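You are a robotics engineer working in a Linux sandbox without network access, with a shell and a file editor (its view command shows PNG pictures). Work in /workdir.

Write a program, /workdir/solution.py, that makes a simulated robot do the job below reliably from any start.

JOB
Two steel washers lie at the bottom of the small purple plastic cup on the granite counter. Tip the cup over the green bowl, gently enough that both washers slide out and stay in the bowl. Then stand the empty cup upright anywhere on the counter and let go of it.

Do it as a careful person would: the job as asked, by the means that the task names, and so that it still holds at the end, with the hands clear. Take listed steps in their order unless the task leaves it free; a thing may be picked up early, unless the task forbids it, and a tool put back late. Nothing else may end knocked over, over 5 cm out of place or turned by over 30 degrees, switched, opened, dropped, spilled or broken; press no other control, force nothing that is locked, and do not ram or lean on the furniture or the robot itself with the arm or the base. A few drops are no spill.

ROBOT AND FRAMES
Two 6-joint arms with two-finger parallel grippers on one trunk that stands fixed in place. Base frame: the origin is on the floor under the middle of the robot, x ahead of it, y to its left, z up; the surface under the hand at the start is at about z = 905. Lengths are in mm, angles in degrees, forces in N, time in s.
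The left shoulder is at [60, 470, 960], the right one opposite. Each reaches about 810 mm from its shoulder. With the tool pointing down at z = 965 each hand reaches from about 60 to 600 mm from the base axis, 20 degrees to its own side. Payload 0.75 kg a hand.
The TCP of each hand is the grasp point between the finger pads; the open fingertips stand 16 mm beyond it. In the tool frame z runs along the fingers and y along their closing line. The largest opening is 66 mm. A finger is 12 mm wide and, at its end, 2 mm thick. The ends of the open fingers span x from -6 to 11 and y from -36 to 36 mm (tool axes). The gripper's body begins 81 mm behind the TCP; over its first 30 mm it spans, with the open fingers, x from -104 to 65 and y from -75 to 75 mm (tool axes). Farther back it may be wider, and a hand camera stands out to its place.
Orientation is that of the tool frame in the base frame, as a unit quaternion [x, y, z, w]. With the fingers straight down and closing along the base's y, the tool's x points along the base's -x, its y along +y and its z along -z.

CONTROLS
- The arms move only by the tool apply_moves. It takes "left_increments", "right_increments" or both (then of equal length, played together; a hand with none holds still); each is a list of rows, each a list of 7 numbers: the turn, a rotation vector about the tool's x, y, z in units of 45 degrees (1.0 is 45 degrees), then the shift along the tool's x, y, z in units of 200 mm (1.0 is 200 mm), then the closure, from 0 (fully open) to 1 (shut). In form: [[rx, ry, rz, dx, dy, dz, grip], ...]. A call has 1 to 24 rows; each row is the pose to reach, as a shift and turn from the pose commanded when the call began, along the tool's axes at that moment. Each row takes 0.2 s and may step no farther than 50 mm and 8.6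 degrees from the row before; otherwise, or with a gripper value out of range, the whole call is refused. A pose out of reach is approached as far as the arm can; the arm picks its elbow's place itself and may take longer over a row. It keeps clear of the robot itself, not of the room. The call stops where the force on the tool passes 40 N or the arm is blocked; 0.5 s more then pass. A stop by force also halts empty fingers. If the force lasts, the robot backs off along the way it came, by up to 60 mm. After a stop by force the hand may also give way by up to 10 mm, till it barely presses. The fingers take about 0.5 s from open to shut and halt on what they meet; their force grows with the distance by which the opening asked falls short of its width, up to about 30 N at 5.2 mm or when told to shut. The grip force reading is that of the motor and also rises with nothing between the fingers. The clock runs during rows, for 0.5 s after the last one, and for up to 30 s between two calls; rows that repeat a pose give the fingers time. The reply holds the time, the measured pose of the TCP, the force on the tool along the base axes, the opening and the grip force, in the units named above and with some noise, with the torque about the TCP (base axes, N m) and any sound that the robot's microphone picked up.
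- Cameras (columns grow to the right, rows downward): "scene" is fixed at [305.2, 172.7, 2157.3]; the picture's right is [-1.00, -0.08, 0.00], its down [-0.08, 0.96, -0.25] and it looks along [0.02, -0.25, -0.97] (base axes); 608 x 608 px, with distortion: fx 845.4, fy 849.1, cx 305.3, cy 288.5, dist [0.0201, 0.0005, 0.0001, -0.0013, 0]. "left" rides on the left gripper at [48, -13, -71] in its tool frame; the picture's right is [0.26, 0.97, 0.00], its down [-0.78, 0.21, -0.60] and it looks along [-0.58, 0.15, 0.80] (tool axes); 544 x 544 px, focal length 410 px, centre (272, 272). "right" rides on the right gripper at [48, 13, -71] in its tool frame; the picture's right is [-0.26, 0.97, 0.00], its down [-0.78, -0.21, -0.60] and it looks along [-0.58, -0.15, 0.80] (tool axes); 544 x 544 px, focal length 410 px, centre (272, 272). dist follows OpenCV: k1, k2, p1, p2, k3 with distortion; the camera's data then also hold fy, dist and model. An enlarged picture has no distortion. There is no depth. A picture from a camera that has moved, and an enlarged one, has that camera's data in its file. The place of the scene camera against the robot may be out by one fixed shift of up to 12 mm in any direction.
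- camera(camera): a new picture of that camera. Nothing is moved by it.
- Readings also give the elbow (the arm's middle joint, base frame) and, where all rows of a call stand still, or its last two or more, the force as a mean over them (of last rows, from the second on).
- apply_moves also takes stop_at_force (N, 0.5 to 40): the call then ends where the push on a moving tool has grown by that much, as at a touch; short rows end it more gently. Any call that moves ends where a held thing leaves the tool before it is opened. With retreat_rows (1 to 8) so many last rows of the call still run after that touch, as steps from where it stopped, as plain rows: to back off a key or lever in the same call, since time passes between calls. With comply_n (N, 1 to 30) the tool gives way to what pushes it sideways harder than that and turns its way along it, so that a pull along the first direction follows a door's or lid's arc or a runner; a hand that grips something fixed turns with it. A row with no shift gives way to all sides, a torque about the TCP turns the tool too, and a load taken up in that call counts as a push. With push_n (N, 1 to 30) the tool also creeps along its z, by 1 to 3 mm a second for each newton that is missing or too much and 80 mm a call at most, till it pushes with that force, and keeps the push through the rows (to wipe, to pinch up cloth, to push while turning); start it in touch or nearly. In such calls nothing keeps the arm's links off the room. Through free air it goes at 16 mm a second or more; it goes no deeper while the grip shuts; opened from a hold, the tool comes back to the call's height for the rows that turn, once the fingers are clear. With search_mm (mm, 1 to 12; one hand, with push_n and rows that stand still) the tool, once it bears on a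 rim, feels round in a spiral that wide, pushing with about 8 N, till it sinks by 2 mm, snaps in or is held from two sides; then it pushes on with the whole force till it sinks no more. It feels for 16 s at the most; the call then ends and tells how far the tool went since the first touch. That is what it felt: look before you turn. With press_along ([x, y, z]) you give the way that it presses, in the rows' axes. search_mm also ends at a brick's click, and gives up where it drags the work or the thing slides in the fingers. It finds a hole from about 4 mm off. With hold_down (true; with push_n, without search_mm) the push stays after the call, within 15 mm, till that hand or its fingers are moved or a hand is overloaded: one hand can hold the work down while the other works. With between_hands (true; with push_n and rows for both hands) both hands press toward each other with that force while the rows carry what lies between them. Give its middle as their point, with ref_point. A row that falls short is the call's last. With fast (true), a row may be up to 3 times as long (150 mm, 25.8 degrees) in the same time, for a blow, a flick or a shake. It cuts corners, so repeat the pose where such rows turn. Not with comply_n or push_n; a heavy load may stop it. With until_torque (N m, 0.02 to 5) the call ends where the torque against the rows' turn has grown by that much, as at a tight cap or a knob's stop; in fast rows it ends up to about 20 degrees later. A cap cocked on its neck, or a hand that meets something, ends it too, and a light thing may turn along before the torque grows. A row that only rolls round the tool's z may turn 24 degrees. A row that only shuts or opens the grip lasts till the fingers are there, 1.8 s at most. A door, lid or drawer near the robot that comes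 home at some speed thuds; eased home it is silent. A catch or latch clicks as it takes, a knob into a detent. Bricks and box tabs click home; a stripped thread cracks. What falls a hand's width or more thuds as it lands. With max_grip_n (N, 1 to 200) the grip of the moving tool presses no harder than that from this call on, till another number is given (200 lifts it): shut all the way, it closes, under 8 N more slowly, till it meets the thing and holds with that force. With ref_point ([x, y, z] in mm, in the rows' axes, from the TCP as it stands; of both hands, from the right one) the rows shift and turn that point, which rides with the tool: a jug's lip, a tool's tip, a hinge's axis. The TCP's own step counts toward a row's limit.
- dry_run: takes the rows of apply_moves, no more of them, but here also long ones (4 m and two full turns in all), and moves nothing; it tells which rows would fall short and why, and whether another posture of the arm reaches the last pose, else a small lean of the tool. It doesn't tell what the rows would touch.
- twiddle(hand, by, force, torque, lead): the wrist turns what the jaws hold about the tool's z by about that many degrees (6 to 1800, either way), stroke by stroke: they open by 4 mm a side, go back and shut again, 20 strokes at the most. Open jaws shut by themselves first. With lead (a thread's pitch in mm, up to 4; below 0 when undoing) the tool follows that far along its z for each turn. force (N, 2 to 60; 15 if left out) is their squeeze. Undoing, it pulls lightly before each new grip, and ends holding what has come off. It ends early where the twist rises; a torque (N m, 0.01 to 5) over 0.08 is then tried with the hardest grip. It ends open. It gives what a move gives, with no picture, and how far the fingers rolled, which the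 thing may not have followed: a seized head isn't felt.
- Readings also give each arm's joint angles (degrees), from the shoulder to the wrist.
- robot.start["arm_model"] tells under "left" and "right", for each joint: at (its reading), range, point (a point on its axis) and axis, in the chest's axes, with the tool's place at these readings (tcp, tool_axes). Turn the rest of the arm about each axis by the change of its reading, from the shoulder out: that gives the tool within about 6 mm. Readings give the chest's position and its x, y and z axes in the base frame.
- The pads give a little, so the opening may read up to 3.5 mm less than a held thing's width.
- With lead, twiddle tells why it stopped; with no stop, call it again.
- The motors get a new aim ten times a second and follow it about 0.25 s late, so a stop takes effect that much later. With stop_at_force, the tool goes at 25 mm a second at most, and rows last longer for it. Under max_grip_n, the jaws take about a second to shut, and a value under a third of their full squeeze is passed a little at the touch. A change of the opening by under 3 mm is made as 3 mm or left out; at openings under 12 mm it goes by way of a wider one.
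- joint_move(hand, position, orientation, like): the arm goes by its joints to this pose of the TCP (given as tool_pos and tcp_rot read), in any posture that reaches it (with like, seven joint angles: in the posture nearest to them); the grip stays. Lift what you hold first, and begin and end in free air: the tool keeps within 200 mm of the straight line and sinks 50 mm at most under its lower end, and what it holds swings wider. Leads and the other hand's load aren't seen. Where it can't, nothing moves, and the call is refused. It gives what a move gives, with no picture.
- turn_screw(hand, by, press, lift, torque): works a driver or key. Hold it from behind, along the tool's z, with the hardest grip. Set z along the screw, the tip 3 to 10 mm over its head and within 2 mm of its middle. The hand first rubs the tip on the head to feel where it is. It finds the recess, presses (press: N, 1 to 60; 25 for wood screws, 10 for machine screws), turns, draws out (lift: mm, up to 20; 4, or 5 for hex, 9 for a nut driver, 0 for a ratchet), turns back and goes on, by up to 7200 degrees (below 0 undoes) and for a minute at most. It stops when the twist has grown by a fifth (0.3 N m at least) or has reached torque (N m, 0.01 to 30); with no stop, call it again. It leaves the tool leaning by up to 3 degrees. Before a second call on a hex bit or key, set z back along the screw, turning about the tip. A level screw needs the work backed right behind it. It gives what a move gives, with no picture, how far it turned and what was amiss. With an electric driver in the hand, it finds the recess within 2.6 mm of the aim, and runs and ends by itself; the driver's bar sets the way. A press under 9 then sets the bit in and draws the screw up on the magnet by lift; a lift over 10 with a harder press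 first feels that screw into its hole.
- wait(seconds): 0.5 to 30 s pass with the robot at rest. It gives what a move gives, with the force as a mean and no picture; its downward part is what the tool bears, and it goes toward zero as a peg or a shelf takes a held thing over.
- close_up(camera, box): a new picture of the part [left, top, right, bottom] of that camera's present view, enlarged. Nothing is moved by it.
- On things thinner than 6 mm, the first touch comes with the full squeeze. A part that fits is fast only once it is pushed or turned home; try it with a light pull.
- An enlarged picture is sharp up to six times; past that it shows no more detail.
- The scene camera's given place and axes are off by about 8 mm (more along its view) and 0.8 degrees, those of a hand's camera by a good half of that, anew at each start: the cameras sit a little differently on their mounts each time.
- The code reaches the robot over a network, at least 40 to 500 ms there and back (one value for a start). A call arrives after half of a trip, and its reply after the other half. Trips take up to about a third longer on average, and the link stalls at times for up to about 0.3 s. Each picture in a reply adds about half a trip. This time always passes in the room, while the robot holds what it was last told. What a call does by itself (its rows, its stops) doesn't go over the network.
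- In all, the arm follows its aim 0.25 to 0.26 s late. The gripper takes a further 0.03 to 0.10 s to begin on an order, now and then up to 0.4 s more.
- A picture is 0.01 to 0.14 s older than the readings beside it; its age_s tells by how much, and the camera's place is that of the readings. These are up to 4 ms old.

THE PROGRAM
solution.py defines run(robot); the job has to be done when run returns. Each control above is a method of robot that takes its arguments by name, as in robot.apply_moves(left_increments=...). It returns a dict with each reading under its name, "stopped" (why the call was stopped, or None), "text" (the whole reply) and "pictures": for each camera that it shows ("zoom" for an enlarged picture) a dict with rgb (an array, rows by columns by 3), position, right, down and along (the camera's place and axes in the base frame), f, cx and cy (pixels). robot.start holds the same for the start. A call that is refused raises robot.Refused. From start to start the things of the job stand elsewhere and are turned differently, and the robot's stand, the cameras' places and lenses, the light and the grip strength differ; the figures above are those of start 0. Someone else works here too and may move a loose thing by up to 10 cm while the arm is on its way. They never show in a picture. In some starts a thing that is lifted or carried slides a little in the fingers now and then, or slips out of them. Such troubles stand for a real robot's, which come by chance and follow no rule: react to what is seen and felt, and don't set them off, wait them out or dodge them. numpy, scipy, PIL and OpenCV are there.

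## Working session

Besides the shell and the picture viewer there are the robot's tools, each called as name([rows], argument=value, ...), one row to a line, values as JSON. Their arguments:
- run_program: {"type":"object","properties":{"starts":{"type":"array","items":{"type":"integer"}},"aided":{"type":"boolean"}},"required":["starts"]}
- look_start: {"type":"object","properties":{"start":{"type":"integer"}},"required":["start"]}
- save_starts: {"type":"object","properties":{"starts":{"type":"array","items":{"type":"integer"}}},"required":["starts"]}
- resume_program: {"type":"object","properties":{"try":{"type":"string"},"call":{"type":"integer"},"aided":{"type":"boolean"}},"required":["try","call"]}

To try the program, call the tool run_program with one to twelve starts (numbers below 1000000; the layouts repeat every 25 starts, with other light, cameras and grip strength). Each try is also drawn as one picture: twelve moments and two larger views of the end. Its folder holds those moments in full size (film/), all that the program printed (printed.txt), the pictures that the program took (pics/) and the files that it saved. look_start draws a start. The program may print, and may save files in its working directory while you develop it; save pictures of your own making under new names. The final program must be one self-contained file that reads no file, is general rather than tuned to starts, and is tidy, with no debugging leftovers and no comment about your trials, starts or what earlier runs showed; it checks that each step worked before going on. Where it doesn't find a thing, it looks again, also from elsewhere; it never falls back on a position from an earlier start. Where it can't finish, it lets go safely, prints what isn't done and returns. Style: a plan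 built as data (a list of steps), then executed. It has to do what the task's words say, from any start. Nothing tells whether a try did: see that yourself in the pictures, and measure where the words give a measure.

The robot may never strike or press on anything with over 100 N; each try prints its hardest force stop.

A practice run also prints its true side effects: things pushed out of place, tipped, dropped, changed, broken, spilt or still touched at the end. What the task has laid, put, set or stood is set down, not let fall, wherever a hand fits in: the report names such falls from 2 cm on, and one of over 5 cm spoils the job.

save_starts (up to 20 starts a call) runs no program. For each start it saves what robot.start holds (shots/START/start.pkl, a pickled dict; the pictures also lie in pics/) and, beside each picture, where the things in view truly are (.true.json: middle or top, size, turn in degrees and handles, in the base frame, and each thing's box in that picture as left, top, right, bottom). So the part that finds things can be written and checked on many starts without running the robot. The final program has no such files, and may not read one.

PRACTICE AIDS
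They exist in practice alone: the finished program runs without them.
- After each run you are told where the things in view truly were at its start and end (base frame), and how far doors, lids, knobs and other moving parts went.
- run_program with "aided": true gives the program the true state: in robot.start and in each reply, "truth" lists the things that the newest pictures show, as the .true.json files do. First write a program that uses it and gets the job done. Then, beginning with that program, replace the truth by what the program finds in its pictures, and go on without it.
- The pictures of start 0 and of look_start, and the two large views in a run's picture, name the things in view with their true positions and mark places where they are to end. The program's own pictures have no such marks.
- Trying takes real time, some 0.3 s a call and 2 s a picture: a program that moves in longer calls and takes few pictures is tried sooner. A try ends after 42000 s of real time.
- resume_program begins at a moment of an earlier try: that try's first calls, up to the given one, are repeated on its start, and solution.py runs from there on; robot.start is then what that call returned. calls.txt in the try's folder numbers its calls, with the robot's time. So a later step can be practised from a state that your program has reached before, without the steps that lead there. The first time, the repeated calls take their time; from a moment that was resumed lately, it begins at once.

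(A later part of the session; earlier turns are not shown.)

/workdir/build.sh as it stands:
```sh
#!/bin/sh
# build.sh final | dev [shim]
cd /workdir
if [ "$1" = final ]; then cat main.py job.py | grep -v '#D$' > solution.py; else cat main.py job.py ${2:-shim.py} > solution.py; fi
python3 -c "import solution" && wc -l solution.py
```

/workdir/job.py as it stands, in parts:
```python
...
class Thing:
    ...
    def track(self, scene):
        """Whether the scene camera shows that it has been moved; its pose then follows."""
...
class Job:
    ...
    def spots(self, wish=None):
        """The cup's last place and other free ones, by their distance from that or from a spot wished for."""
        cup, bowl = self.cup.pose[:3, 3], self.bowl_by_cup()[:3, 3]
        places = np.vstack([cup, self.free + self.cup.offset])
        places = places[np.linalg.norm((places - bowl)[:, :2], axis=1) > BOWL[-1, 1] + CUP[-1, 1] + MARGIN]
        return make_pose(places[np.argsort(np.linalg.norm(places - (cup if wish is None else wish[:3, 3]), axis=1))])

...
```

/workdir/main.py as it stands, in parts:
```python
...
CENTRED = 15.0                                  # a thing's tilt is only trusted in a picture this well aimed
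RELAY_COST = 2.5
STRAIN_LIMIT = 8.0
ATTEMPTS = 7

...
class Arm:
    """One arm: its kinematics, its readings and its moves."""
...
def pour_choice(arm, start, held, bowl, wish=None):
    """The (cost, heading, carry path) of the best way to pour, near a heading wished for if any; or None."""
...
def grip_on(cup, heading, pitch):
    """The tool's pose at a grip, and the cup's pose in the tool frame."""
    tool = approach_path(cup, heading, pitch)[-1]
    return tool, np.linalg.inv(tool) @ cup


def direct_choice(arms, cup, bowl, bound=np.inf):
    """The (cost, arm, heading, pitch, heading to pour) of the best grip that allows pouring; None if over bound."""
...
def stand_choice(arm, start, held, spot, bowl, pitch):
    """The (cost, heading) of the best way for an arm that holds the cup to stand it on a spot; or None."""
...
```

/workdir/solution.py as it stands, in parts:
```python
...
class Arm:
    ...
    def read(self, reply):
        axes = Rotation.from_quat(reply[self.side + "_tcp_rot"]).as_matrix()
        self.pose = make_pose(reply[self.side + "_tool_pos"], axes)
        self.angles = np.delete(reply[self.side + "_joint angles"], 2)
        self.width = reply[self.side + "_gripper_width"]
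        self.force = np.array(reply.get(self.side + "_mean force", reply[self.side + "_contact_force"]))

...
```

```bash
cd /workdir && ./build.sh final && grep -n '#D\|open(\|import \|truth\|print(' solution.py; awk 'length>120' solution.py | wc -l; python3 -m pyflakes solution.py 2>&1 | head; python3 - <<'E'
import ast,re
s=open('/workdir/solution.py').read(); t=ast.parse(s)
names=[n.name for n in ast.walk(t) if isinstance(n,(ast.FunctionDef,ast.ClassDef))]+[x.id for n in t.body if isinstance(n,ast.Assign) for x in n.targets if isinstance(x,ast.Name)]
print('unused:',[n for n in names if len(re.findall(r'\b'+n+r'\b',s))<2])
E
sed -n '505,800p' solution.py
```

```text
965 solution.py
8:import cv2
9:import numpy as np
10:from scipy.ndimage import map_coordinates
11:from scipy.optimize import least_squares
12:from scipy.spatial.transform import Rotation
948:            print(f"Could not {name}: {trouble}.")
964:    print("Not done: " + "; ".join(shortcomings) + "." if shortcomings else
0
python3.13: No module named pyflakes
unused: ['run']
def bowl_zone(bowl):
    """The bowl as an obstacle, with room for an error in its place."""
    return [(BOWL, bowl), (BOWL + [0, 12], bowl)]


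def look_pose(arm, thing, shape, heading):
    """The tool's pose from which the hand camera looks down into a thing."""
    axes, view = aim(heading, GRIP_PITCHES[0]), CUP_VIEW if shape is CUP else BOWL_VIEW
    return thing @ make_pose(shape[-1, 0] * UP - axes @ (view * [1, arm.sense, 1]), axes)


def approach_path(cup, heading, pitch):
    """The stations from behind and above the cup down to the grip."""
    axes, ahead = aim(heading, pitch), turn("z", heading)[:, 0]
    grip = GRIP_HEIGHT * UP - axes @ PAD
    return cup @ make_pose([grip - behind * ahead + above * UP for behind, above in APPROACH], axes)


def grip_cost(arm, cup, bowl, heading, pitch):
    path = np.concatenate([[look_pose(arm, cup, CUP, heading)], approach_path(cup, heading, pitch)])
    strain = arm.strain(path)
    if strain < STRAIN_LIMIT and lift_needed(path, HAND, cup[2, 3], bowl_zone(bowl)).max() <= 0:
        return strain + (pitch - GRIP_PITCHES[0]) / 4
    return np.inf


def grip_choices(arm, cup, bowl, pitches=GRIP_PITCHES):
    """The (cost, heading, pitch) of the ways for an arm to take or leave the cup, the best first."""
    choices = [(grip_cost(arm, cup, bowl, heading, pitch), heading, pitch)
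               for pitch in pitches for heading in arm.headings(cup[:3, 3])]
    return sorted(choice for choice in choices if np.isfinite(choice[0]))


def carry_path(start, end, held, bowl):
    """Up from start, across with the cup clear of the counter and the bowl, and down to end."""
    across = np.concatenate([[start], line(start, end, 14.0, 3.0)])
    lift = lift_needed(across, hand_with(held), bowl[2, 3] + 5, bowl_zone(bowl))
    across = shifted(across, np.outer(ramped(np.maximum(lift, 0), 14.0), UP))
    return np.concatenate([line(start, across[0], 8.0), across[1:], line(across[-1], end, 8.0)])


def tipping_path(arm, held, bowl, heading, most):
    """From upright to a tilt of most, with the mouth as low over the bowl's middle as the hand allows."""
    pitch = grip_pitch(held)
    way = np.sign(arm.sense * arm.joints(look_pose(arm, bowl, BOWL, heading)[None])[0][0, 5])
    rolls = way * np.r_[np.arange(180, 84, -6.0), np.arange(84, 30, -2.0), np.arange(30, -1, -5.0)]
    rise = max(0.0, 2 * pitch + most - 180)
    axes = aim(heading, pitch - rise * np.clip(1 - np.abs(rolls) / 84, 0, 1), rolls)
    path = make_pose(-8.0 * turn("z", heading)[:, 0] - axes @ mouth(held), axes)
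    lift = lift_needed(path, hand_with(held), 0.0, [(BOWL, np.eye(4))])
    lift[0] = max(lift[0], CUP_HEIGHT + BOWL[-1, 0] + MARGIN + 8)
    return bowl @ shifted(path, np.outer(ramped(lift, 5.0), UP))


def pour_choice(arm, start, held, bowl, wish=None):
    """The (cost, heading, carry path) of the best way to pour, near a heading wished for if any; or None."""
    choices = []
    for heading in arm.headings(bowl[:3, 3]):
        cost = arm.strain(look_pose(arm, bowl, BOWL, heading)[None])
        if cost < STRAIN_LIMIT:
            tipping = tipping_path(arm, held, bowl, heading, POUR_TILTS[0])
            carry = carry_path(start, tipping[0], held, bowl)
            cost += arm.strain(np.concatenate([carry, tipping])) + 0.02 * len(carry)
            choices.append((cost if wish is None else cost + abs(heading - wish) / 8, heading, carry))
    return cheapest(choices)


def grip_on(cup, heading, pitch):
    """The tool's pose at a grip, and the cup's pose in the tool frame."""
    tool = approach_path(cup, heading, pitch)[-1]
    return tool, np.linalg.inv(tool) @ cup


def direct_choice(arms, cup, bowl, bound=np.inf):
    """The (cost, arm, heading, pitch, heading to pour) of the best grip that allows pouring; None if over bound."""
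    best = None
    for arm in arms:
        for cost, heading, pitch in grip_choices(arm, cup, bowl):
            pour = cost < bound and pour_choice(arm, *grip_on(cup, heading, pitch), bowl)
            if pour and cost + pour[0] < bound:
                bound = cost + pour[0]
                best = (bound, arm, heading, pitch, pour[1])
    return best


def stand_choice(arm, start, held, spot, bowl, pitch):
    """The (cost, heading) of the best way for an arm that holds the cup to stand it on a spot; or None."""
    choices = []
    for cost, heading, _ in grip_choices(arm, spot, bowl, [pitch]):
        carry = carry_path(start, approach_path(spot, heading, pitch)[-1], held, bowl)
        choices.append((cost + arm.strain(carry) + abs(heading - bearing(start[:3, 2])) / 100, heading))
    return cheapest(choices)


def spot_choice(arm, start, held, spots, bowl, pitch):
    """The (cost, spot, heading) for standing the held cup on the first spot, or near it if that is much easier."""
    best, bound = None, np.inf
    for spot in spots:
        detour = np.linalg.norm((spot - spots[0])[:3, 3]) / 12
        stand = detour < bound and stand_choice(arm, start, held, spot, bowl, pitch)
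        if stand and detour + stand[0] < bound:
            bound = detour + stand[0]
            best = (bound, spot, stand[1])
    return best


def relay_choice(arms, cup, bowl, spots, bound):
    """The (cost, arm, heading, pitch, spot) for first moving the cup to a better spot; None if over bound."""
    grips = [(arm, *choice) for arm in arms for choice in grip_choices(arm, cup, bowl)[:4]]
    best = None
    for spot in spots:
        base = RELAY_COST + np.linalg.norm((spot - cup)[:3, 3]) / 100
        onward = grips and base < bound and direct_choice(arms, spot, bowl, (bound - base) / 2)
        for arm, cost, heading, pitch in grips if onward else []:
            stand = stand_choice(arm, *grip_on(cup, heading, pitch), spot, bowl, pitch)
            if stand and base + cost + stand[0] + 2 * onward[0] < bound:
                bound = base + cost + stand[0] + 2 * onward[0]
                best = (bound, arm, heading, pitch, spot)
    return best


# ---------------------------------------------------------------- the job

class Thing:
    """The cup or the bowl: how it looks, and where it was last seen standing."""

    def __init__(self, name, shape, colour):
        self.name, self.shape, self.colour = name, shape, colour
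        self.pose = None
        self.offset = np.zeros(3)       # from where the scene camera has it to where the hand has it
        self.measured = False

    def top(self, pose):
        return pose[:3, 3] + self.shape[-1, 0] * pose[:3, 2]

    def sight(self, view, guess=(0.0, 0.0)):
        """Its pose in a distant picture, or None."""
        return find_level(view, self.colour, self.shape, make_pose([*guess, COUNTER_Z]))

    def track(self, scene):
        """Whether the scene camera shows that it has been moved; its pose then follows."""
        place = self.pose[:3, 3] - self.offset
        pose = self.sight(scene, place[:2])
        if pose is None or np.linalg.norm((pose[:3, 3] - place) * LEVEL) < 20:
            return False
        self.pose = shifted(self.pose, (pose[:3, 3] - place) * LEVEL)
        return True

    def measure(self, view, within):
        """Take its pose from a hand camera's picture, and return the change of its place."""
        pose = find_near(view, self.colour, self.shape, self.pose)
        if pose is None:
            raise Trouble(f"the hand camera does not show the {self.name}")
        off_centre = self.top(pose) - self.top(self.pose)
        if np.linalg.norm(off_centre) > CENTRED:
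            pose = shifted(self.pose, off_centre)
        if np.linalg.norm(off_centre) > within or tilt(pose) > 18:
            raise Trouble(f"the {self.name} does not stand where it did")
        change, self.pose = (pose - self.pose)[:3, 3], pose
        return change


class Job:
    """What is known of the cup and the bowl, and the steps that work on them."""

    def __init__(self, robot):
        self.robot = robot
        self.arms = [Arm(robot, side) for side in ("left", "right")]
        self.cup, self.bowl = Thing("cup", CUP, purple), Thing("bowl", BOWL, green)
        self.free = None                        # free places on the counter, as the scene camera has them
        self.arm = self.heading = self.pitch = self.pour_heading = None
        self.relay_spot = None                  # where the cup must go first, if no arm can do all
        self.held = None                        # the cup in the tool frame
        self.pours = 0
        self.stands = self.empty = self.steel = None    # as last seen; None when not known

    def done(self):
        return bool(self.pours and self.empty and self.stands and self.steel is not None)

    def shortcomings(self):
        steel = self.steel or 0.0
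        return [text for missing, text in (
            (not self.pours, "the cup has not been tipped over the bowl"),
            (not self.empty, "the cup has not been seen empty"),
            (steel < 0.6, "no washer has been seen in the bowl"),
            (0.6 <= steel < 1.15, "only one washer shows in the bowl; the other may be under it or on edge"),
            (not self.stands, "the cup has not been seen standing free on the counter")) if missing]

    # Seeing

    def scene(self):
        return View(self.robot.camera(camera="scene")["pictures"]["scene"])

    def vantages(self):
        """Each (picture, whether of the scene camera), with the hands moving out over the counter in turn."""
        yield self.scene(), True
        for arm in self.arms:
            for ahead, inward, heading in ((240, 120, 35.0), (280, 330, 20.0)):
                place = arm.shoulder + [ahead, arm.sense * inward, 260]
                arm.travel(make_pose(place, aim(arm.sense * heading, 90.0, 0.0)))
                yield self.scene(), True
                yield arm.look(), False
            arm.travel(arm.rest)

    def look_into(self, thing, heading):
        """Centre the hand camera over a thing, measure the thing from there and return the picture."""
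        for _ in range(4):
            target = look_pose(self.arm, thing.pose, thing.shape, heading)
            if self.arm.strain(target[None]) > STRAIN_LIMIT:
                raise Trouble(f"the {thing.name} is out of this arm's reach")
            self.arm.travel(target)
            scene = self.scene()
            if self.cup.track(scene) | self.bowl.track(scene) and not self.empty:
                raise Trouble("something has been moved")
            view = self.arm.look()
            change = thing.measure(view, 80.0)
            thing.offset, thing.measured = thing.offset + change, True
            for other in (self.cup, self.bowl):
                if not other.measured:
                    other.offset, other.pose = other.offset + change, shifted(other.pose, change)
            if np.linalg.norm(change) <= CENTRED:
                return view
        raise Trouble(f"the hand camera could not be centred over the {thing.name}")

    def bowl_by_cup(self):
        """Where the bowl stands for a hand that is at the cup."""
        return shifted(upright(self.bowl.pose), self.cup.offset - self.bowl.offset)

    def spots(self, wish=None):
        """The cup's last place and other free ones, by their distance from that or from a spot wished for."""
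        cup, bowl = self.cup.pose[:3, 3], self.bowl_by_cup()[:3, 3]
        places = np.vstack([cup, self.free + self.cup.offset])
        places = places[np.linalg.norm((places - bowl)[:, :2], axis=1) > BOWL[-1, 1] + CUP[-1, 1] + MARGIN]
        return make_pose(places[np.argsort(np.linalg.norm(places - (cup if wish is None else wish[:3, 3]), axis=1))])

    def holding(self):
        return self.held is not None and 2 * CUP[0, 1] - 6 < self.arm.width < 2 * CUP[-1, 1] + 4

    def check_hold(self):
        """Make sure that the cup is in the fingers, note how it sits there and return the picture."""
        if not self.holding():
            raise Trouble("the cup is not in the fingers")
        view = self.arm.look()
        cup = find_near(view, purple, CUP, self.arm.pose @ self.held)
        if cup is not None:
            self.held = np.linalg.inv(self.arm.pose) @ cup
        return view

    # Steps

    def survey(self):
        """Find the cup, the bowl and the free counter afresh, from elsewhere too if need be."""
        missing, overview = [self.cup, self.bowl], None
        for view, fixed in self.vantages():
            overview = overview or view
            for thing in missing[:]:
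                pose = thing.sight(view)
                if pose is not None:
                    thing.offset, thing.measured = thing.offset * LEVEL, False
                    thing.pose = shifted(pose, thing.offset * fixed)
                    missing.remove(thing)
            if not missing:
                places = np.array([thing.pose[:3, 3] - thing.offset for thing in (self.cup, self.bowl)])
                self.free = free_places(overview, np.array([places[:, 0].min(), places[:, 1].mean(), COUNTER_Z]))
                return
        raise Trouble(f"no picture shows the {missing[0].name} standing on the counter")

    def choose_grip(self):
        """Choose the arm and its grip, and park the other arm."""
        cup, bowl = self.cup.pose, self.bowl_by_cup()
        direct = direct_choice(self.arms, cup, bowl)
        choice = relay_choice(self.arms, cup, bowl, self.spots(), direct[0] if direct else np.inf) or direct
        if choice is None:
            raise Trouble("no arm can bring the cup to the bowl")
        _, self.arm, self.heading, self.pitch, onward = choice
        self.pour_heading, self.relay_spot = (onward, None) if choice is direct else (None, onward)
        for arm in self.arms:
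            if arm is not self.arm:
                arm.park()

    def look_into_bowl(self):
        self.steel = steel_in_bowl(self.look_into(self.bowl, self.pour_heading), self.bowl.pose)

    def look_into_cup(self):
        self.empty = not washer_in_cup(self.look_into(self.cup, self.heading), self.cup.pose)
        self.stands = True

    def close_in(self):
        """Go down round the cup station by station, steering by the hand camera."""
        arm, cup = self.arm, self.cup
        for station in range(len(APPROACH)):
            path = approach_path(upright(cup.pose), self.heading, self.pitch)
            if lift_needed(path, HAND, cup.pose[2, 3], [(BOWL, self.bowl_by_cup())]).max() > 6:
                raise Trouble("the way to the cup is not free")
            path = approach_path(cup.pose, self.heading, self.pitch)
            if arm.strain(path) > STRAIN_LIMIT:
```

```bash
cd /workdir && python3 - <<'E'
m=open('main.py').read(); j=open('job.py').read()
def rep(s,a,b):
    assert s.count(a)==1,a
    return s.replace(a,b)
m=rep(m,'''        onward = grips and base < bound and direct_choice(arms, spot, bowl, (bound - base) / 2)
        for arm, cost, heading, pitch in grips if onward else []:
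''','''        if not grips or base >= bound:
            break
        onward = direct_choice(arms, spot, bowl, (bound - base) / 2)
        if onward is None:
            continue
        for arm, cost, heading, pitch in grips:
''')
m=rep(m,'''        stand = detour < bound and stand_choice(arm, start, held, spot, bowl, pitch)
''','''        if detour >= bound:
            break
        stand = stand_choice(arm, start, held, spot, bowl, pitch)
''')
m=rep(m,'''            pour = cost < bound and pour_choice(arm, *grip_on(cup, heading, pitch), bowl)
''','''            if cost >= bound:
                break
            pour = pour_choice(arm, *grip_on(cup, heading, pitch), bowl)
''')
m=rep(m,'''        detour = np.linalg.norm((spot - spots[0])[:3, 3]) / 12
        if detour >= bound:
            break
''','''        detour = np.linalg.norm((spot - spots[0])[:3, 3]) / 12
        if detour >= bound:
            continue
''')
m=rep(m,'''RELAY_COST = 2.5
STRAIN_LIMIT = 8.0
''','''RELAY_COST = 2.5                                # of standing the cup elsewhere first, in units of Arm.strain
STRAIN_LIMIT = 8.0
''')
j=rep(j,'''            if self.cup.track(scene) | self.bowl.track(scene) and not self.empty:
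''','''            moved = [self.cup.track(scene), self.bowl.track(scene)]
            if any(moved) and not self.empty:
''')
open('main.py','w').write(m); open('job.py','w').write(j)
E
./build.sh dev && python3 t3.py > t3_new3.txt; diff <(sed 's/ [0-9.]*$//' t3_new2.txt) <(sed 's/ [0-9.]*$//' t3_new3.txt) && echo same plans; ./build.sh final; awk 'length>120' solution.py | wc -l; grep -c '#D' solution.py; md5sum solution.py; sed -n '803,980p' solution.py
```

```text
1019 solution.py
same plans
974 solution.py
0
0
116b2119bdecfd08091b5529b976c189  solution.py
        arm, cup = self.arm, self.cup
        for station in range(len(APPROACH)):
            path = approach_path(upright(cup.pose), self.heading, self.pitch)
            if lift_needed(path, HAND, cup.pose[2, 3], [(BOWL, self.bowl_by_cup())]).max() > 6:
                raise Trouble("the way to the cup is not free")
            path = approach_path(cup.pose, self.heading, self.pitch)
            if arm.strain(path) > STRAIN_LIMIT:
                raise Trouble("the cup is out of this arm's reach")
            arm.go(path[station], 10.0)
            cup.offset = cup.offset + cup.measure(arm.look(), 20.0)
            if station == 1 and self.bowl.track(self.scene()):
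                raise Trouble("the bowl has been moved")
        grip = approach_path(cup.pose, self.heading, self.pitch)[-1]
        if np.linalg.norm((grip - arm.pose)[:3, 3]) > 3:
            arm.go(grip, 10.0)

    def pick_up(self):
        arm = self.arm
        arm.grip(1.0)
        self.held, self.stands = np.linalg.inv(arm.pose) @ self.cup.pose, None
        self.check_hold()
        arm.follow(line(arm.goal, shifted(arm.goal, 20 * UP), 5.0))
        self.check_hold()

    def carry_to_bowl(self):
        """Carry the cup upright to over the bowl, following the bowl if it is moved."""
        arm, bowl = self.arm, self.bowl
        bowl.track(self.scene())
        for _ in range(3):
            choice = pour_choice(arm, arm.goal, self.held, bowl.pose, self.pour_heading)
            if choice is None:
                raise Trouble("this arm cannot pour into the bowl")
            _, self.pour_heading, carry = choice
            arm.follow(carry)
            view = self.check_hold()
            if not bowl.track(self.scene()):
                seen = find_level(view, green, BOWL, bowl.pose, 0.1, 301)
                if seen is None:
                    raise Trouble("the bowl is not under the cup")
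                shift = (seen - bowl.pose)[:3, 3] * LEVEL
                bowl.pose = shifted(bowl.pose, shift)
                if np.linalg.norm(shift) < CENTRED:
                    return
        raise Trouble("the cup could not be brought over the bowl")

    def tip(self):
        """Tip the cup, slowly from where the washers may begin to slide, and right it again."""
        arm, bowl = self.arm, self.bowl
        base = shifted(bowl.pose, max(0.0, (self.cup.pose - bowl.pose)[2, 3]) * UP)   # the higher of the two feet

        def tipping():
            paths = [tipping_path(arm, self.held, base, self.pour_heading, most) for most in POUR_TILTS]
            return paths[1 if self.pours and np.isfinite(arm.strain(paths[1])) else 0]

        def cup_tilt(tool):
            return tilt(np.linalg.inv(base) @ tool @ self.held)

        path = tipping()
        arm.go(path[0], 10.0)
        brink = np.argmax(cup_tilt(path) > 60)
        arm.follow(path[1:brink])
        self.check_hold()
        if bowl.track(self.scene()):
            raise Trouble("the bowl has been moved")
        path, self.empty, self.steel = tipping(), None, None
        for part in np.array_split(path[brink:], 3):
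            arm.follow(part)
            self.check_hold()
        reached = cup_tilt(arm.pose)
        arm.follow(shifted(tipping()[np.r_[len(path) - 1:brink:-2, brink:-1:-1]], 12 * UP))
        if reached < 95:
            raise Trouble(f"the cup was tipped by only {reached:.0f} degrees")
        self.pours += 1
        self.check_hold()

    def set_down(self):
        """Carry the cup to a free spot and lower it onto the counter."""
        self.bowl.track(self.scene())
        arm, bowl = self.arm, self.bowl_by_cup()

        def pitch():
            return max(grip_pitch(self.held), GRIP_PITCHES[0])

        def standing(height):
            axes = self.cup.pose[:3, :3] @ aim(self.heading, pitch())
            return make_pose(spot[:3, 3] + height * UP - axes @ self.held[:3, 3], axes)

        choice = spot_choice(arm, arm.goal, self.held, self.spots(self.relay_spot), bowl, pitch())
        if choice is None:
            raise Trouble("there is no free spot for the cup")
        _, spot, self.heading = choice
        arm.follow(carry_path(arm.goal, standing(22), self.held, bowl))
        self.check_hold()
        arm.follow(np.concatenate([line(arm.goal, standing(18), 4.0), line(standing(18), standing(6), 3.0)]))
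        arm.lower_to_touch()
        self.check_hold()
        self.cup.pose = arm.pose @ self.held

    def let_go(self):
        """Open, draw back the way the hand came, and check that the cup stands."""
        self.open_and_leave()
        self.cup.measure(self.arm.look(), 25.0)
        self.stands = True

    def open_and_leave(self):
        if self.arm.closure > 0:
            self.arm.grip(0.0)
        self.held = None
        self.arm.draw_back()


# ---------------------------------------------------------------- the plan

def search_plan(job):
    return [("find the cup and the bowl", job.survey),
            ("choose a grip", job.choose_grip)]


def work_plan(job):
    take = [("look into the cup", job.look_into_cup),
            ("close in on the cup", job.close_in),
            ("pick up the cup", job.pick_up)]
    if job.relay_spot is not None:
        return [*take,
                ("move the cup within reach", job.set_down),
                ("let go of the cup", job.let_go)]
    return [("look into the bowl", job.look_into_bowl),
            *take,
            ("carry the cup to the bowl", job.carry_to_bowl),
            ("tip the cup", job.tip),
            ("set the cup down", job.set_down),
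            ("let go of the cup", job.let_go),
            ("check that the cup is empty", job.look_into_cup),
            ("check that the washers are in the bowl", job.look_into_bowl)]


def exit_plan(job):
    """The steps that leave the cup on the counter and the hands clear, from wherever the work ended."""
    steps = []
    if job.holding():
        steps.append(("set the cup down", job.set_down))
    if job.arm and (job.held is not None or job.arm.is_low()):
        steps.append(("free the hand", job.open_and_leave))
    return steps + [(f"park the {arm.side} arm", arm.park) for arm in job.arms]


def execute(job, plan, until=lambda: False):
    """Carry out (name, step) pairs in order; false if one of them failed."""
    for name, step in plan:
        if until():
            break
        try:
            step()
        except (Trouble, ValueError, job.robot.Refused) as trouble:
            print(f"Could not {name}: {trouble}.")
            return False
    return True


def run(robot):
    job, vain_searches = Job(robot), 0
    for _ in range(ATTEMPTS):
        if execute(job, search_plan(job)):
            execute(job, work_plan(job), until=job.done)
        else:
            vain_searches += 1
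        clear = any(execute(job, exit_plan(job)) for _ in range(3))
        if job.done() or not clear or vain_searches == 3:
            break
    shortcomings = job.shortcomings() + ([] if clear else ["the hands could not be brought clear"])
    print("Not done: " + "; ".join(shortcomings) + "." if shortcomings else
          "Done: both washers are in the bowl and the empty cup stands on the counter.")
```

run_program(starts=[400,401,402,403,404,405,406,407,408,409,410,411])

```text
start 400: the program ran to its end; ended at 98 s after 62 calls; force stops 0; side effects: none; picture: runs/020_start400/film.png
truly, at the start (base frame, mm): toy cup middle [354.0, 140.0, 957.0], turned -90.0 degrees; cereal bowl middle [432.0, -173.0, 944.0], turned 159.0 degrees; washer middle [354.0, 140.0, 921.0], turned -90.0 degrees; granite counter top [480.0, 0.0, 914.0], turned -90.0 degrees
truly, at the end (base frame, mm): toy cup middle [353.0, 140.0, 957.0], turned -93.0 degrees; cereal bowl middle [432.0, -173.0, 944.0], turned 159.0 degrees; washer middle [449.0, -194.0, 931.0], turned 74.0 degrees; washer middle [422.0, -172.0, 931.0], turned -179.0 degrees; granite counter top [480.0, 0.0, 914.0], turned -90.0 degrees
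Done: both washers are in the bowl and the empty cup stands on the counter.

start 401: the program ran to its end; ended at 103 s after 63 calls; force stops 0; side effects: none; picture: runs/020_start401/film.png
truly, at the start (base frame, mm): toy cup middle [500.0, -74.0, 957.0], turned -90.0 degrees; cereal bowl middle [539.0, -238.0, 944.0], turned -95.0 degrees; washer middle [500.0, -74.0, 921.0], turned -90.0 degrees; granite counter top [580.0, -50.0, 914.0], turned -90.0 degrees; dishwasher start button middle [376.0, -375.0, 835.0], slid to -0.0 (shut 0.0, open 3.0)
truly, at the end (base frame, mm): toy cup middle [500.0, -75.0, 957.0], turned -82.0 degrees; cereal bowl middle [539.0, -238.0, 944.0], turned -95.0 degrees; washer middle [519.0, -250.0, 933.0], turned 36.0 degrees; washer middle [525.0, -249.0, 931.0], turned 51.0 degrees; granite counter top [580.0, -50.0, 914.0], turned -90.0 degrees; dishwasher start button middle [376.0, -375.0, 835.0], slid to -0.0 (shut 0.0, open 3.0)
truly, parts that move: dishwasher start button slides from 0 (shut) to 3 (open) mm: -0 at the start, -0 to -0 on the way, -0 at the end
Done: both washers are in the bowl and the empty cup stands on the counter.

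start 402: the program ran to its end; ended at 101 s after 59 calls; force stops 0; side effects: none; picture: runs/020_start402/film.png
truly, at the start (base frame, mm): toy cup middle [450.0, 140.0, 957.0], turned -90.0 degrees; cereal bowl middle [438.0, -112.0, 944.0], turned -132.0 degrees; washer middle [450.0, 140.0, 921.0], turned -90.0 degrees; granite counter top [580.0, 0.0, 914.0], turned -90.0 degrees; dishwasher start button middle [376.0, -325.0, 835.0], slid to -0.0 (shut 0.0, open 3.0)
truly, at the end (base frame, mm): toy cup middle [451.0, 139.0, 957.0], turned -91.0 degrees; cereal bowl middle [438.0, -112.0, 944.0], turned -132.0 degrees; washer middle [467.0, -123.0, 931.0], turned -131.0 degrees; washer middle [442.0, -123.0, 931.0], turned 178.0 degrees; granite counter top [580.0, 0.0, 914.0], turned -90.0 degrees; dishwasher start button middle [376.0, -325.0, 835.0], slid to -0.0 (shut 0.0, open 3.0)
truly, parts that move: dishwasher start button slides from 0 (shut) to 3 (open) mm: -0 at the start, -0 to -0 on the way, -0 at the end; narrow cabinet drawer slides from 0 (shut) to 400 (open) mm: 0 at the start, 0 to 0 on the way, 0 at the end
Done: both washers are in the bowl and the empty cup stands on the counter.

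start 403: the program ran to its end; ended at 96 s after 68 calls; force stops 0; side effects: none; picture: runs/020_start403/film.png
truly, at the start (base frame, mm): toy cup middle [450.0, 132.0, 957.0], turned -90.0 degrees; cereal bowl middle [443.0, -60.0, 944.0], turned -169.0 degrees; washer middle [450.0, 132.0, 921.0], turned -90.0 degrees; granite counter top [530.0, -150.0, 914.0], turned -90.0 degrees; toaster cancel button middle [566.0, 649.0, 961.0], slid to -0.0 (shut 0.0, open 3.0); toaster dial middle [560.0, 719.0, 961.0], turned to 120.0 degrees (shut 0.0, open 240.0); toaster lever middle [655.0, 685.0, 1023.0], slid to -0.0 (shut 0.0, open 60.0)
truly, at the end (base frame, mm): toy cup middle [451.0, 132.0, 957.0], turned -87.0 degrees; cereal bowl middle [443.0, -60.0, 944.0], turned -169.0 degrees; washer middle [461.0, -73.0, 933.0], turned -80.0 degrees; washer middle [464.0, -79.0, 931.0], turned -116.0 degrees; granite counter top [530.0, -150.0, 914.0], turned -90.0 degrees
truly, parts that move: toaster cancel button slides from 0 (shut) to 3 (open) mm: -0 at the start, -0 to -0 on the way, -0 at the end; toaster dial turns from 0 (shut) to 240 (open) degrees: 120 at the start, 120 to 120 on the way, 120 at the end; toaster lever slides from 0 (shut) to 60 (open) mm: -0 at the start, -0 to -0 on the way, -0 at the end; narrow cabinet drawer slides from 0 (shut) to 400 (open) mm: 0 at the start, 0 to 0 on the way, 0 at the end
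Done: both washers are in the bowl and the empty cup stands on the counter.

start 404: the program ran to its end; ended at 130 s after 97 calls; force stops 0; side effects: none; picture: runs/020_start404/film.png
truly, at the start (base frame, mm): toy cup middle [450.0, 197.0, 957.0], turned -90.0 degrees; cereal bowl middle [490.0, -118.0, 944.0], turned 162.0 degrees; washer middle [450.0, 197.0, 921.0], turned -90.0 degrees; granite counter top [530.0, -50.0, 914.0], turned -90.0 degrees
truly, at the end (base frame, mm): toy cup middle [400.0, 23.0, 957.0], turned -91.0 degrees; cereal bowl middle [490.0, -118.0, 944.0], turned 162.0 degrees; washer middle [489.0, -148.0, 931.0], turned -73.0 degrees; washer middle [495.0, -135.0, 933.0], turned 29.0 degrees; granite counter top [530.0, -50.0, 914.0], turned -90.0 degrees
truly, parts that move: narrow cabinet drawer slides from 0 (shut) to 400 (open) mm: 0 at the start, 0 to 0 on the way, 0 at the end
Done: both washers are in the bowl and the empty cup stands on the counter.

start 405: the program ran to its end; ended at 83 s after 64 calls; force stops 0; side effects: none; picture: runs/020_start405/film.png
truly, at the start (base frame, mm): toy cup middle [545.0, 90.0, 957.0], turned -90.0 degrees; cereal bowl middle [483.0, -58.0, 944.0], turned 9.0 degrees; washer middle [545.0, 90.0, 921.0], turned -90.0 degrees; granite counter top [530.0, -50.0, 914.0], turned -90.0 degrees
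truly, at the end (base frame, mm): toy cup middle [547.0, 91.0, 957.0], turned -93.0 degrees; cereal bowl middle [483.0, -58.0, 944.0], turned 8.0 degrees; washer middle [492.0, -87.0, 931.0], turned -146.0 degrees; washer middle [459.0, -43.0, 931.0], turned -59.0 degrees; granite counter top [530.0, -50.0, 914.0], turned -90.0 degrees
truly, parts that move: narrow cabinet drawer slides from 0 (shut) to 400 (open) mm: 0 at the start, 0 to 0 on the way, 0 at the end
Done: both washers are in the bowl and the empty cup stands on the counter.

start 406: the program ran to its end; ended at 88 s after 67 calls; force stops 0; side effects: none; picture: runs/020_start406/film.png
truly, at the start (base frame, mm): toy cup middle [361.0, 90.0, 957.0], turned -90.0 degrees; cereal bowl middle [490.0, -104.0, 944.0], turned -110.0 degrees; washer middle [361.0, 90.0, 921.0], turned -90.0 degrees; granite counter top [480.0, -50.0, 914.0], turned -90.0 degrees
truly, at the end (base frame, mm): toy cup middle [363.0, 91.0, 957.0], turned -91.0 degrees; cereal bowl middle [490.0, -104.0, 944.0], turned -111.0 degrees; washer middle [486.0, -130.0, 933.0], turned 53.0 degrees; washer middle [497.0, -125.0, 931.0], turned -9.0 degrees; granite counter top [480.0, -50.0, 914.0], turned -90.0 degrees
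truly, parts that move: toaster dial turns from 0 (shut) to 240 (open) degrees: 120 at the start, 120 to 120 on the way, 120 at the end
Done: both washers are in the bowl and the empty cup stands on the counter.

start 407: the program ran to its end; ended at 94 s after 66 calls; force stops 0; side effects: none; picture: runs/020_start407/film.png
truly, at the start (base frame, mm): toy cup middle [500.0, 52.0, 957.0], turned -90.0 degrees; cereal bowl middle [427.0, -131.0, 944.0], turned -87.0 degrees; washer middle [500.0, 52.0, 921.0], turned -90.0 degrees; granite counter top [580.0, -50.0, 914.0], turned -90.0 degrees; dishwasher start button middle [376.0, -375.0, 835.0], slid to -0.0 (shut 0.0, open 3.0)
truly, at the end (base frame, mm): toy cup middle [549.0, -105.0, 957.0], turned -93.0 degrees; cereal bowl middle [427.0, -131.0, 944.0], turned -87.0 degrees; washer middle [433.0, -158.0, 931.0], turned -79.0 degrees; washer middle [407.0, -120.0, 941.0], turned 166.0 degrees; granite counter top [580.0, -50.0, 914.0], turned -90.0 degrees; dishwasher start button middle [376.0, -375.0, 835.0], slid to -0.0 (shut 0.0, open 3.0)
truly, parts that move: dishwasher start button slides from 0 (shut) to 3 (open) mm: -0 at the start, -0 to -0 on the way, -0 at the end; narrow cabinet drawer slides from 0 (shut) to 400 (open) mm: 0 at the start, 0 to 0 on the way, 0 at the end
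Not done: only one washer shows in the bowl; the other may be under it or on edge.

start 408: the program ran to its end; ended at 93 s after 63 calls; force stops 0; side effects: none; picture: runs/020_start408/film.png
truly, at the start (base frame, mm): toy cup middle [450.0, 259.0, 957.0], turned -90.0 degrees; cereal bowl middle [441.0, -1.0, 944.0], turned -102.0 degrees; washer middle [450.0, 259.0, 921.0], turned -90.0 degrees; granite counter top [530.0, -50.0, 914.0], turned -90.0 degrees
truly, at the end (base frame, mm): toy cup middle [453.0, 254.0, 957.0], turned -75.0 degrees; cereal bowl middle [441.0, -1.0, 944.0], turned -102.0 degrees; washer middle [426.0, 5.0, 933.0], turned -58.0 degrees; washer middle [429.0, 1.0, 931.0], turned -85.0 degrees; granite counter top [530.0, -50.0, 914.0], turned -90.0 degrees
truly, parts that move: narrow cabinet drawer slides from 0 (shut) to 400 (open) mm: 0 at the start, 0 to 0 on the way, 0 at the end
Done: both washers are in the bowl and the empty cup stands on the counter.

start 409: the program ran to its end; ended at 85 s after 66 calls; force stops 0; side effects: none; picture: runs/020_start409/film.png
truly, at the start (base frame, mm): toy cup middle [500.0, 248.0, 957.0], turned -90.0 degrees; cereal bowl middle [459.0, 76.0, 944.0], turned -13.0 degrees; washer middle [500.0, 248.0, 921.0], turned -90.0 degrees; granite counter top [580.0, 200.0, 914.0], turned -90.0 degrees; sink tip-out front middle [401.0, -683.0, 790.0], turned to -0.0 degrees (shut 0.0, open 38.0)
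truly, at the end (base frame, mm): toy cup middle [502.0, 252.0, 957.0], turned -75.0 degrees; cereal bowl middle [459.0, 76.0, 944.0], turned -13.0 degrees; washer middle [441.0, 99.0, 931.0], turned 139.0 degrees; washer middle [456.0, 82.0, 931.0], turned -40.0 degrees; granite counter top [580.0, 200.0, 914.0], turned -90.0 degrees; sink tip-out front middle [401.0, -683.0, 790.0], turned to -0.0 degrees (shut 0.0, open 38.0)
truly, parts that move: sink tip-out front turns from 0 (shut) to 38 (open) degrees: -0 at the start, -0 to -0 on the way, -0 at the end
Done: both washers are in the bowl and the empty cup stands on the counter.

start 410: the program ran to its end; ended at 172 s after 98 calls; force stops 0; side effects: none; picture: runs/020_start410/film.png
truly, at the start (base frame, mm): toy cup middle [544.0, 90.0, 957.0], turned -90.0 degrees; cereal bowl middle [546.0, -102.0, 944.0], turned -2.0 degrees; washer middle [544.0, 90.0, 921.0], turned -90.0 degrees; granite counter top [480.0, -50.0, 914.0], turned -90.0 degrees; toaster cancel button middle [516.0, 749.0, 961.0], slid to -0.0 (shut 0.0, open 3.0)
truly, at the end (base frame, mm): toy cup middle [422.0, 10.0, 957.0], turned -91.0 degrees; cereal bowl middle [546.0, -102.0, 944.0], turned -2.0 degrees; washer middle [524.0, -106.0, 933.0], turned 113.0 degrees; washer middle [520.0, -118.0, 931.0], turned 110.0 degrees; granite counter top [480.0, -50.0, 914.0], turned -90.0 degrees
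truly, parts that move: toaster cancel button slides from 0 (shut) to 3 (open) mm: -0 at the start, -0 to -0 on the way, -0 at the end
Done: both washers are in the bowl and the empty cup stands on the counter.

start 411: the program ran to its end; ended at 76 s after 59 calls; force stops 0; side effects: none; picture: runs/020_start411/film.png
truly, at the start (base frame, mm): toy cup middle [450.0, -23.0, 957.0], turned -90.0 degrees; cereal bowl middle [566.0, -149.0, 944.0], turned -98.0 degrees; washer middle [450.0, -23.0, 921.0], turned -90.0 degrees; granite counter top [530.0, -100.0, 914.0], turned -90.0 degrees
truly, at the end (base frame, mm): toy cup middle [450.0, -24.0, 957.0], turned -92.0 degrees; cereal bowl middle [566.0, -149.0, 944.0], turned -97.0 degrees; washer middle [547.0, -157.0, 933.0], turned 109.0 degrees; washer middle [553.0, -155.0, 931.0], turned 105.0 degrees; granite counter top [530.0, -100.0, 914.0], turned -90.0 degrees
truly, parts that move: narrow cabinet drawer slides from 0 (shut) to 400 (open) mm: 0 at the start, 0 to 0 on the way, 0 at the end
Done: both washers are in the bowl and the empty cup stands on the counter.
```

```bash
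cd /workdir && md5sum solution.py && wc -l solution.py && ls runs | tail -15
```

```text
116b2119bdecfd08091b5529b976c189  solution.py
974 solution.py
019_start317
019_start321
019_start324
020_start400
020_start401
020_start402
020_start403
020_start404
020_start405
020_start406
020_start407
020_start408
020_start409
020_start410
020_start411
```

View /workdir/runs/020_start407/film.png

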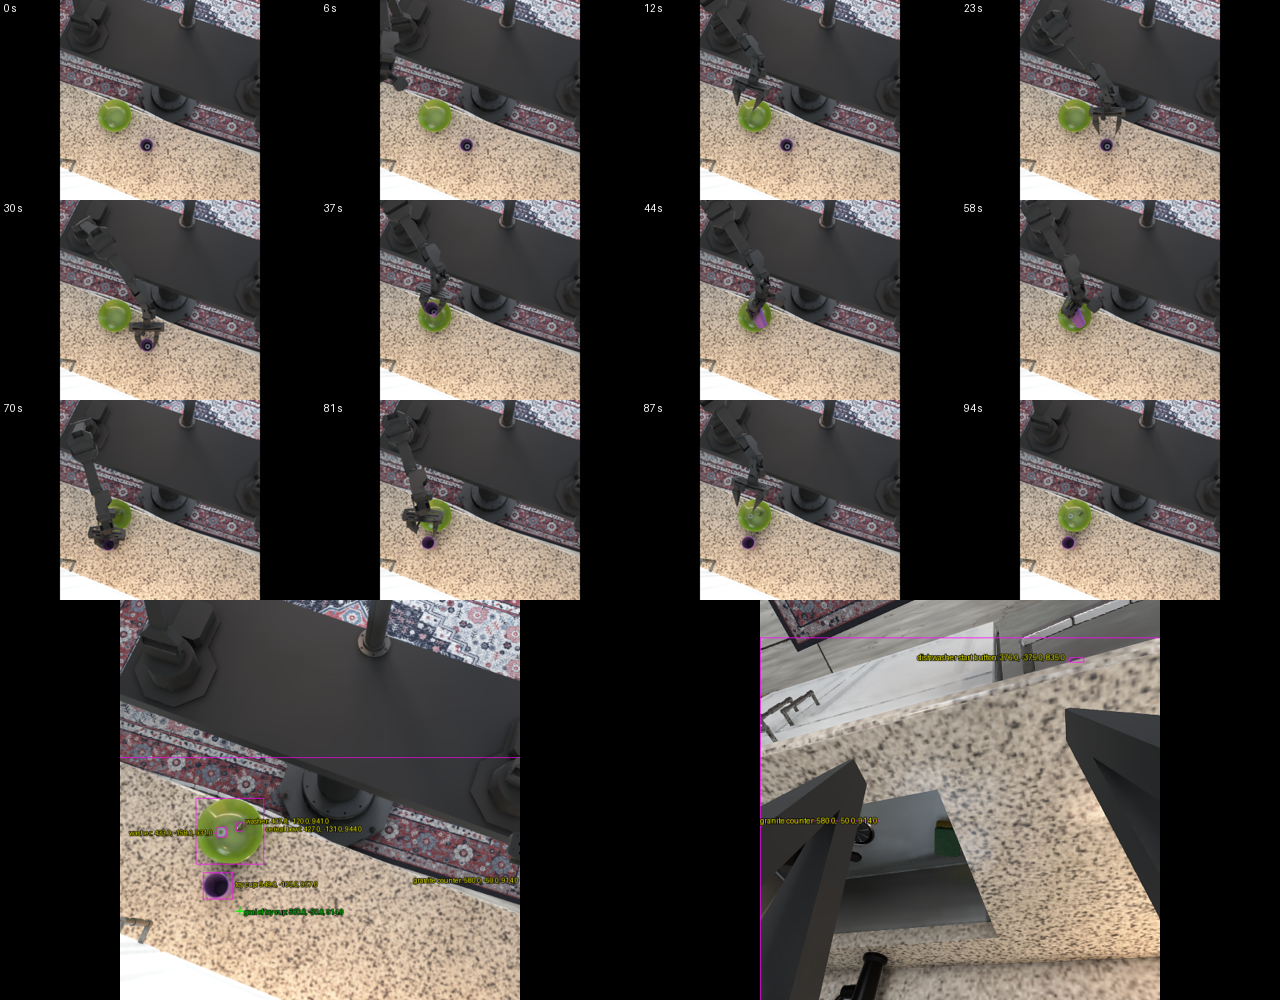

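```bash
cd /workdir && ls runs/020_start407 runs/020_start407/pics | tail -40; cat runs/020_start407/printed.txt
```

```text
025_right.json
025_right.png
028_right.json
028_right.png
030_right.json
030_right.png
031_scene.json
031_scene.png
033_right.json
033_right.png
034_scene.json
034_scene.png
039_right.json
039_right.png
040_scene.json
040_scene.png
042_right.json
042_right.png
045_right.json
045_right.png
047_right.json
047_right.png
051_right.json
051_right.png
052_scene.json
052_scene.png
054_right.json
054_right.png
062_right.json
062_right.png
067_right.json
067_right.png
069_scene.json
069_scene.png
070_right.json
070_right.png
072_scene.json
072_scene.png
073_right.json
073_right.png
Not done: only one washer shows in the bowl; the other may be under it or on edge.
```

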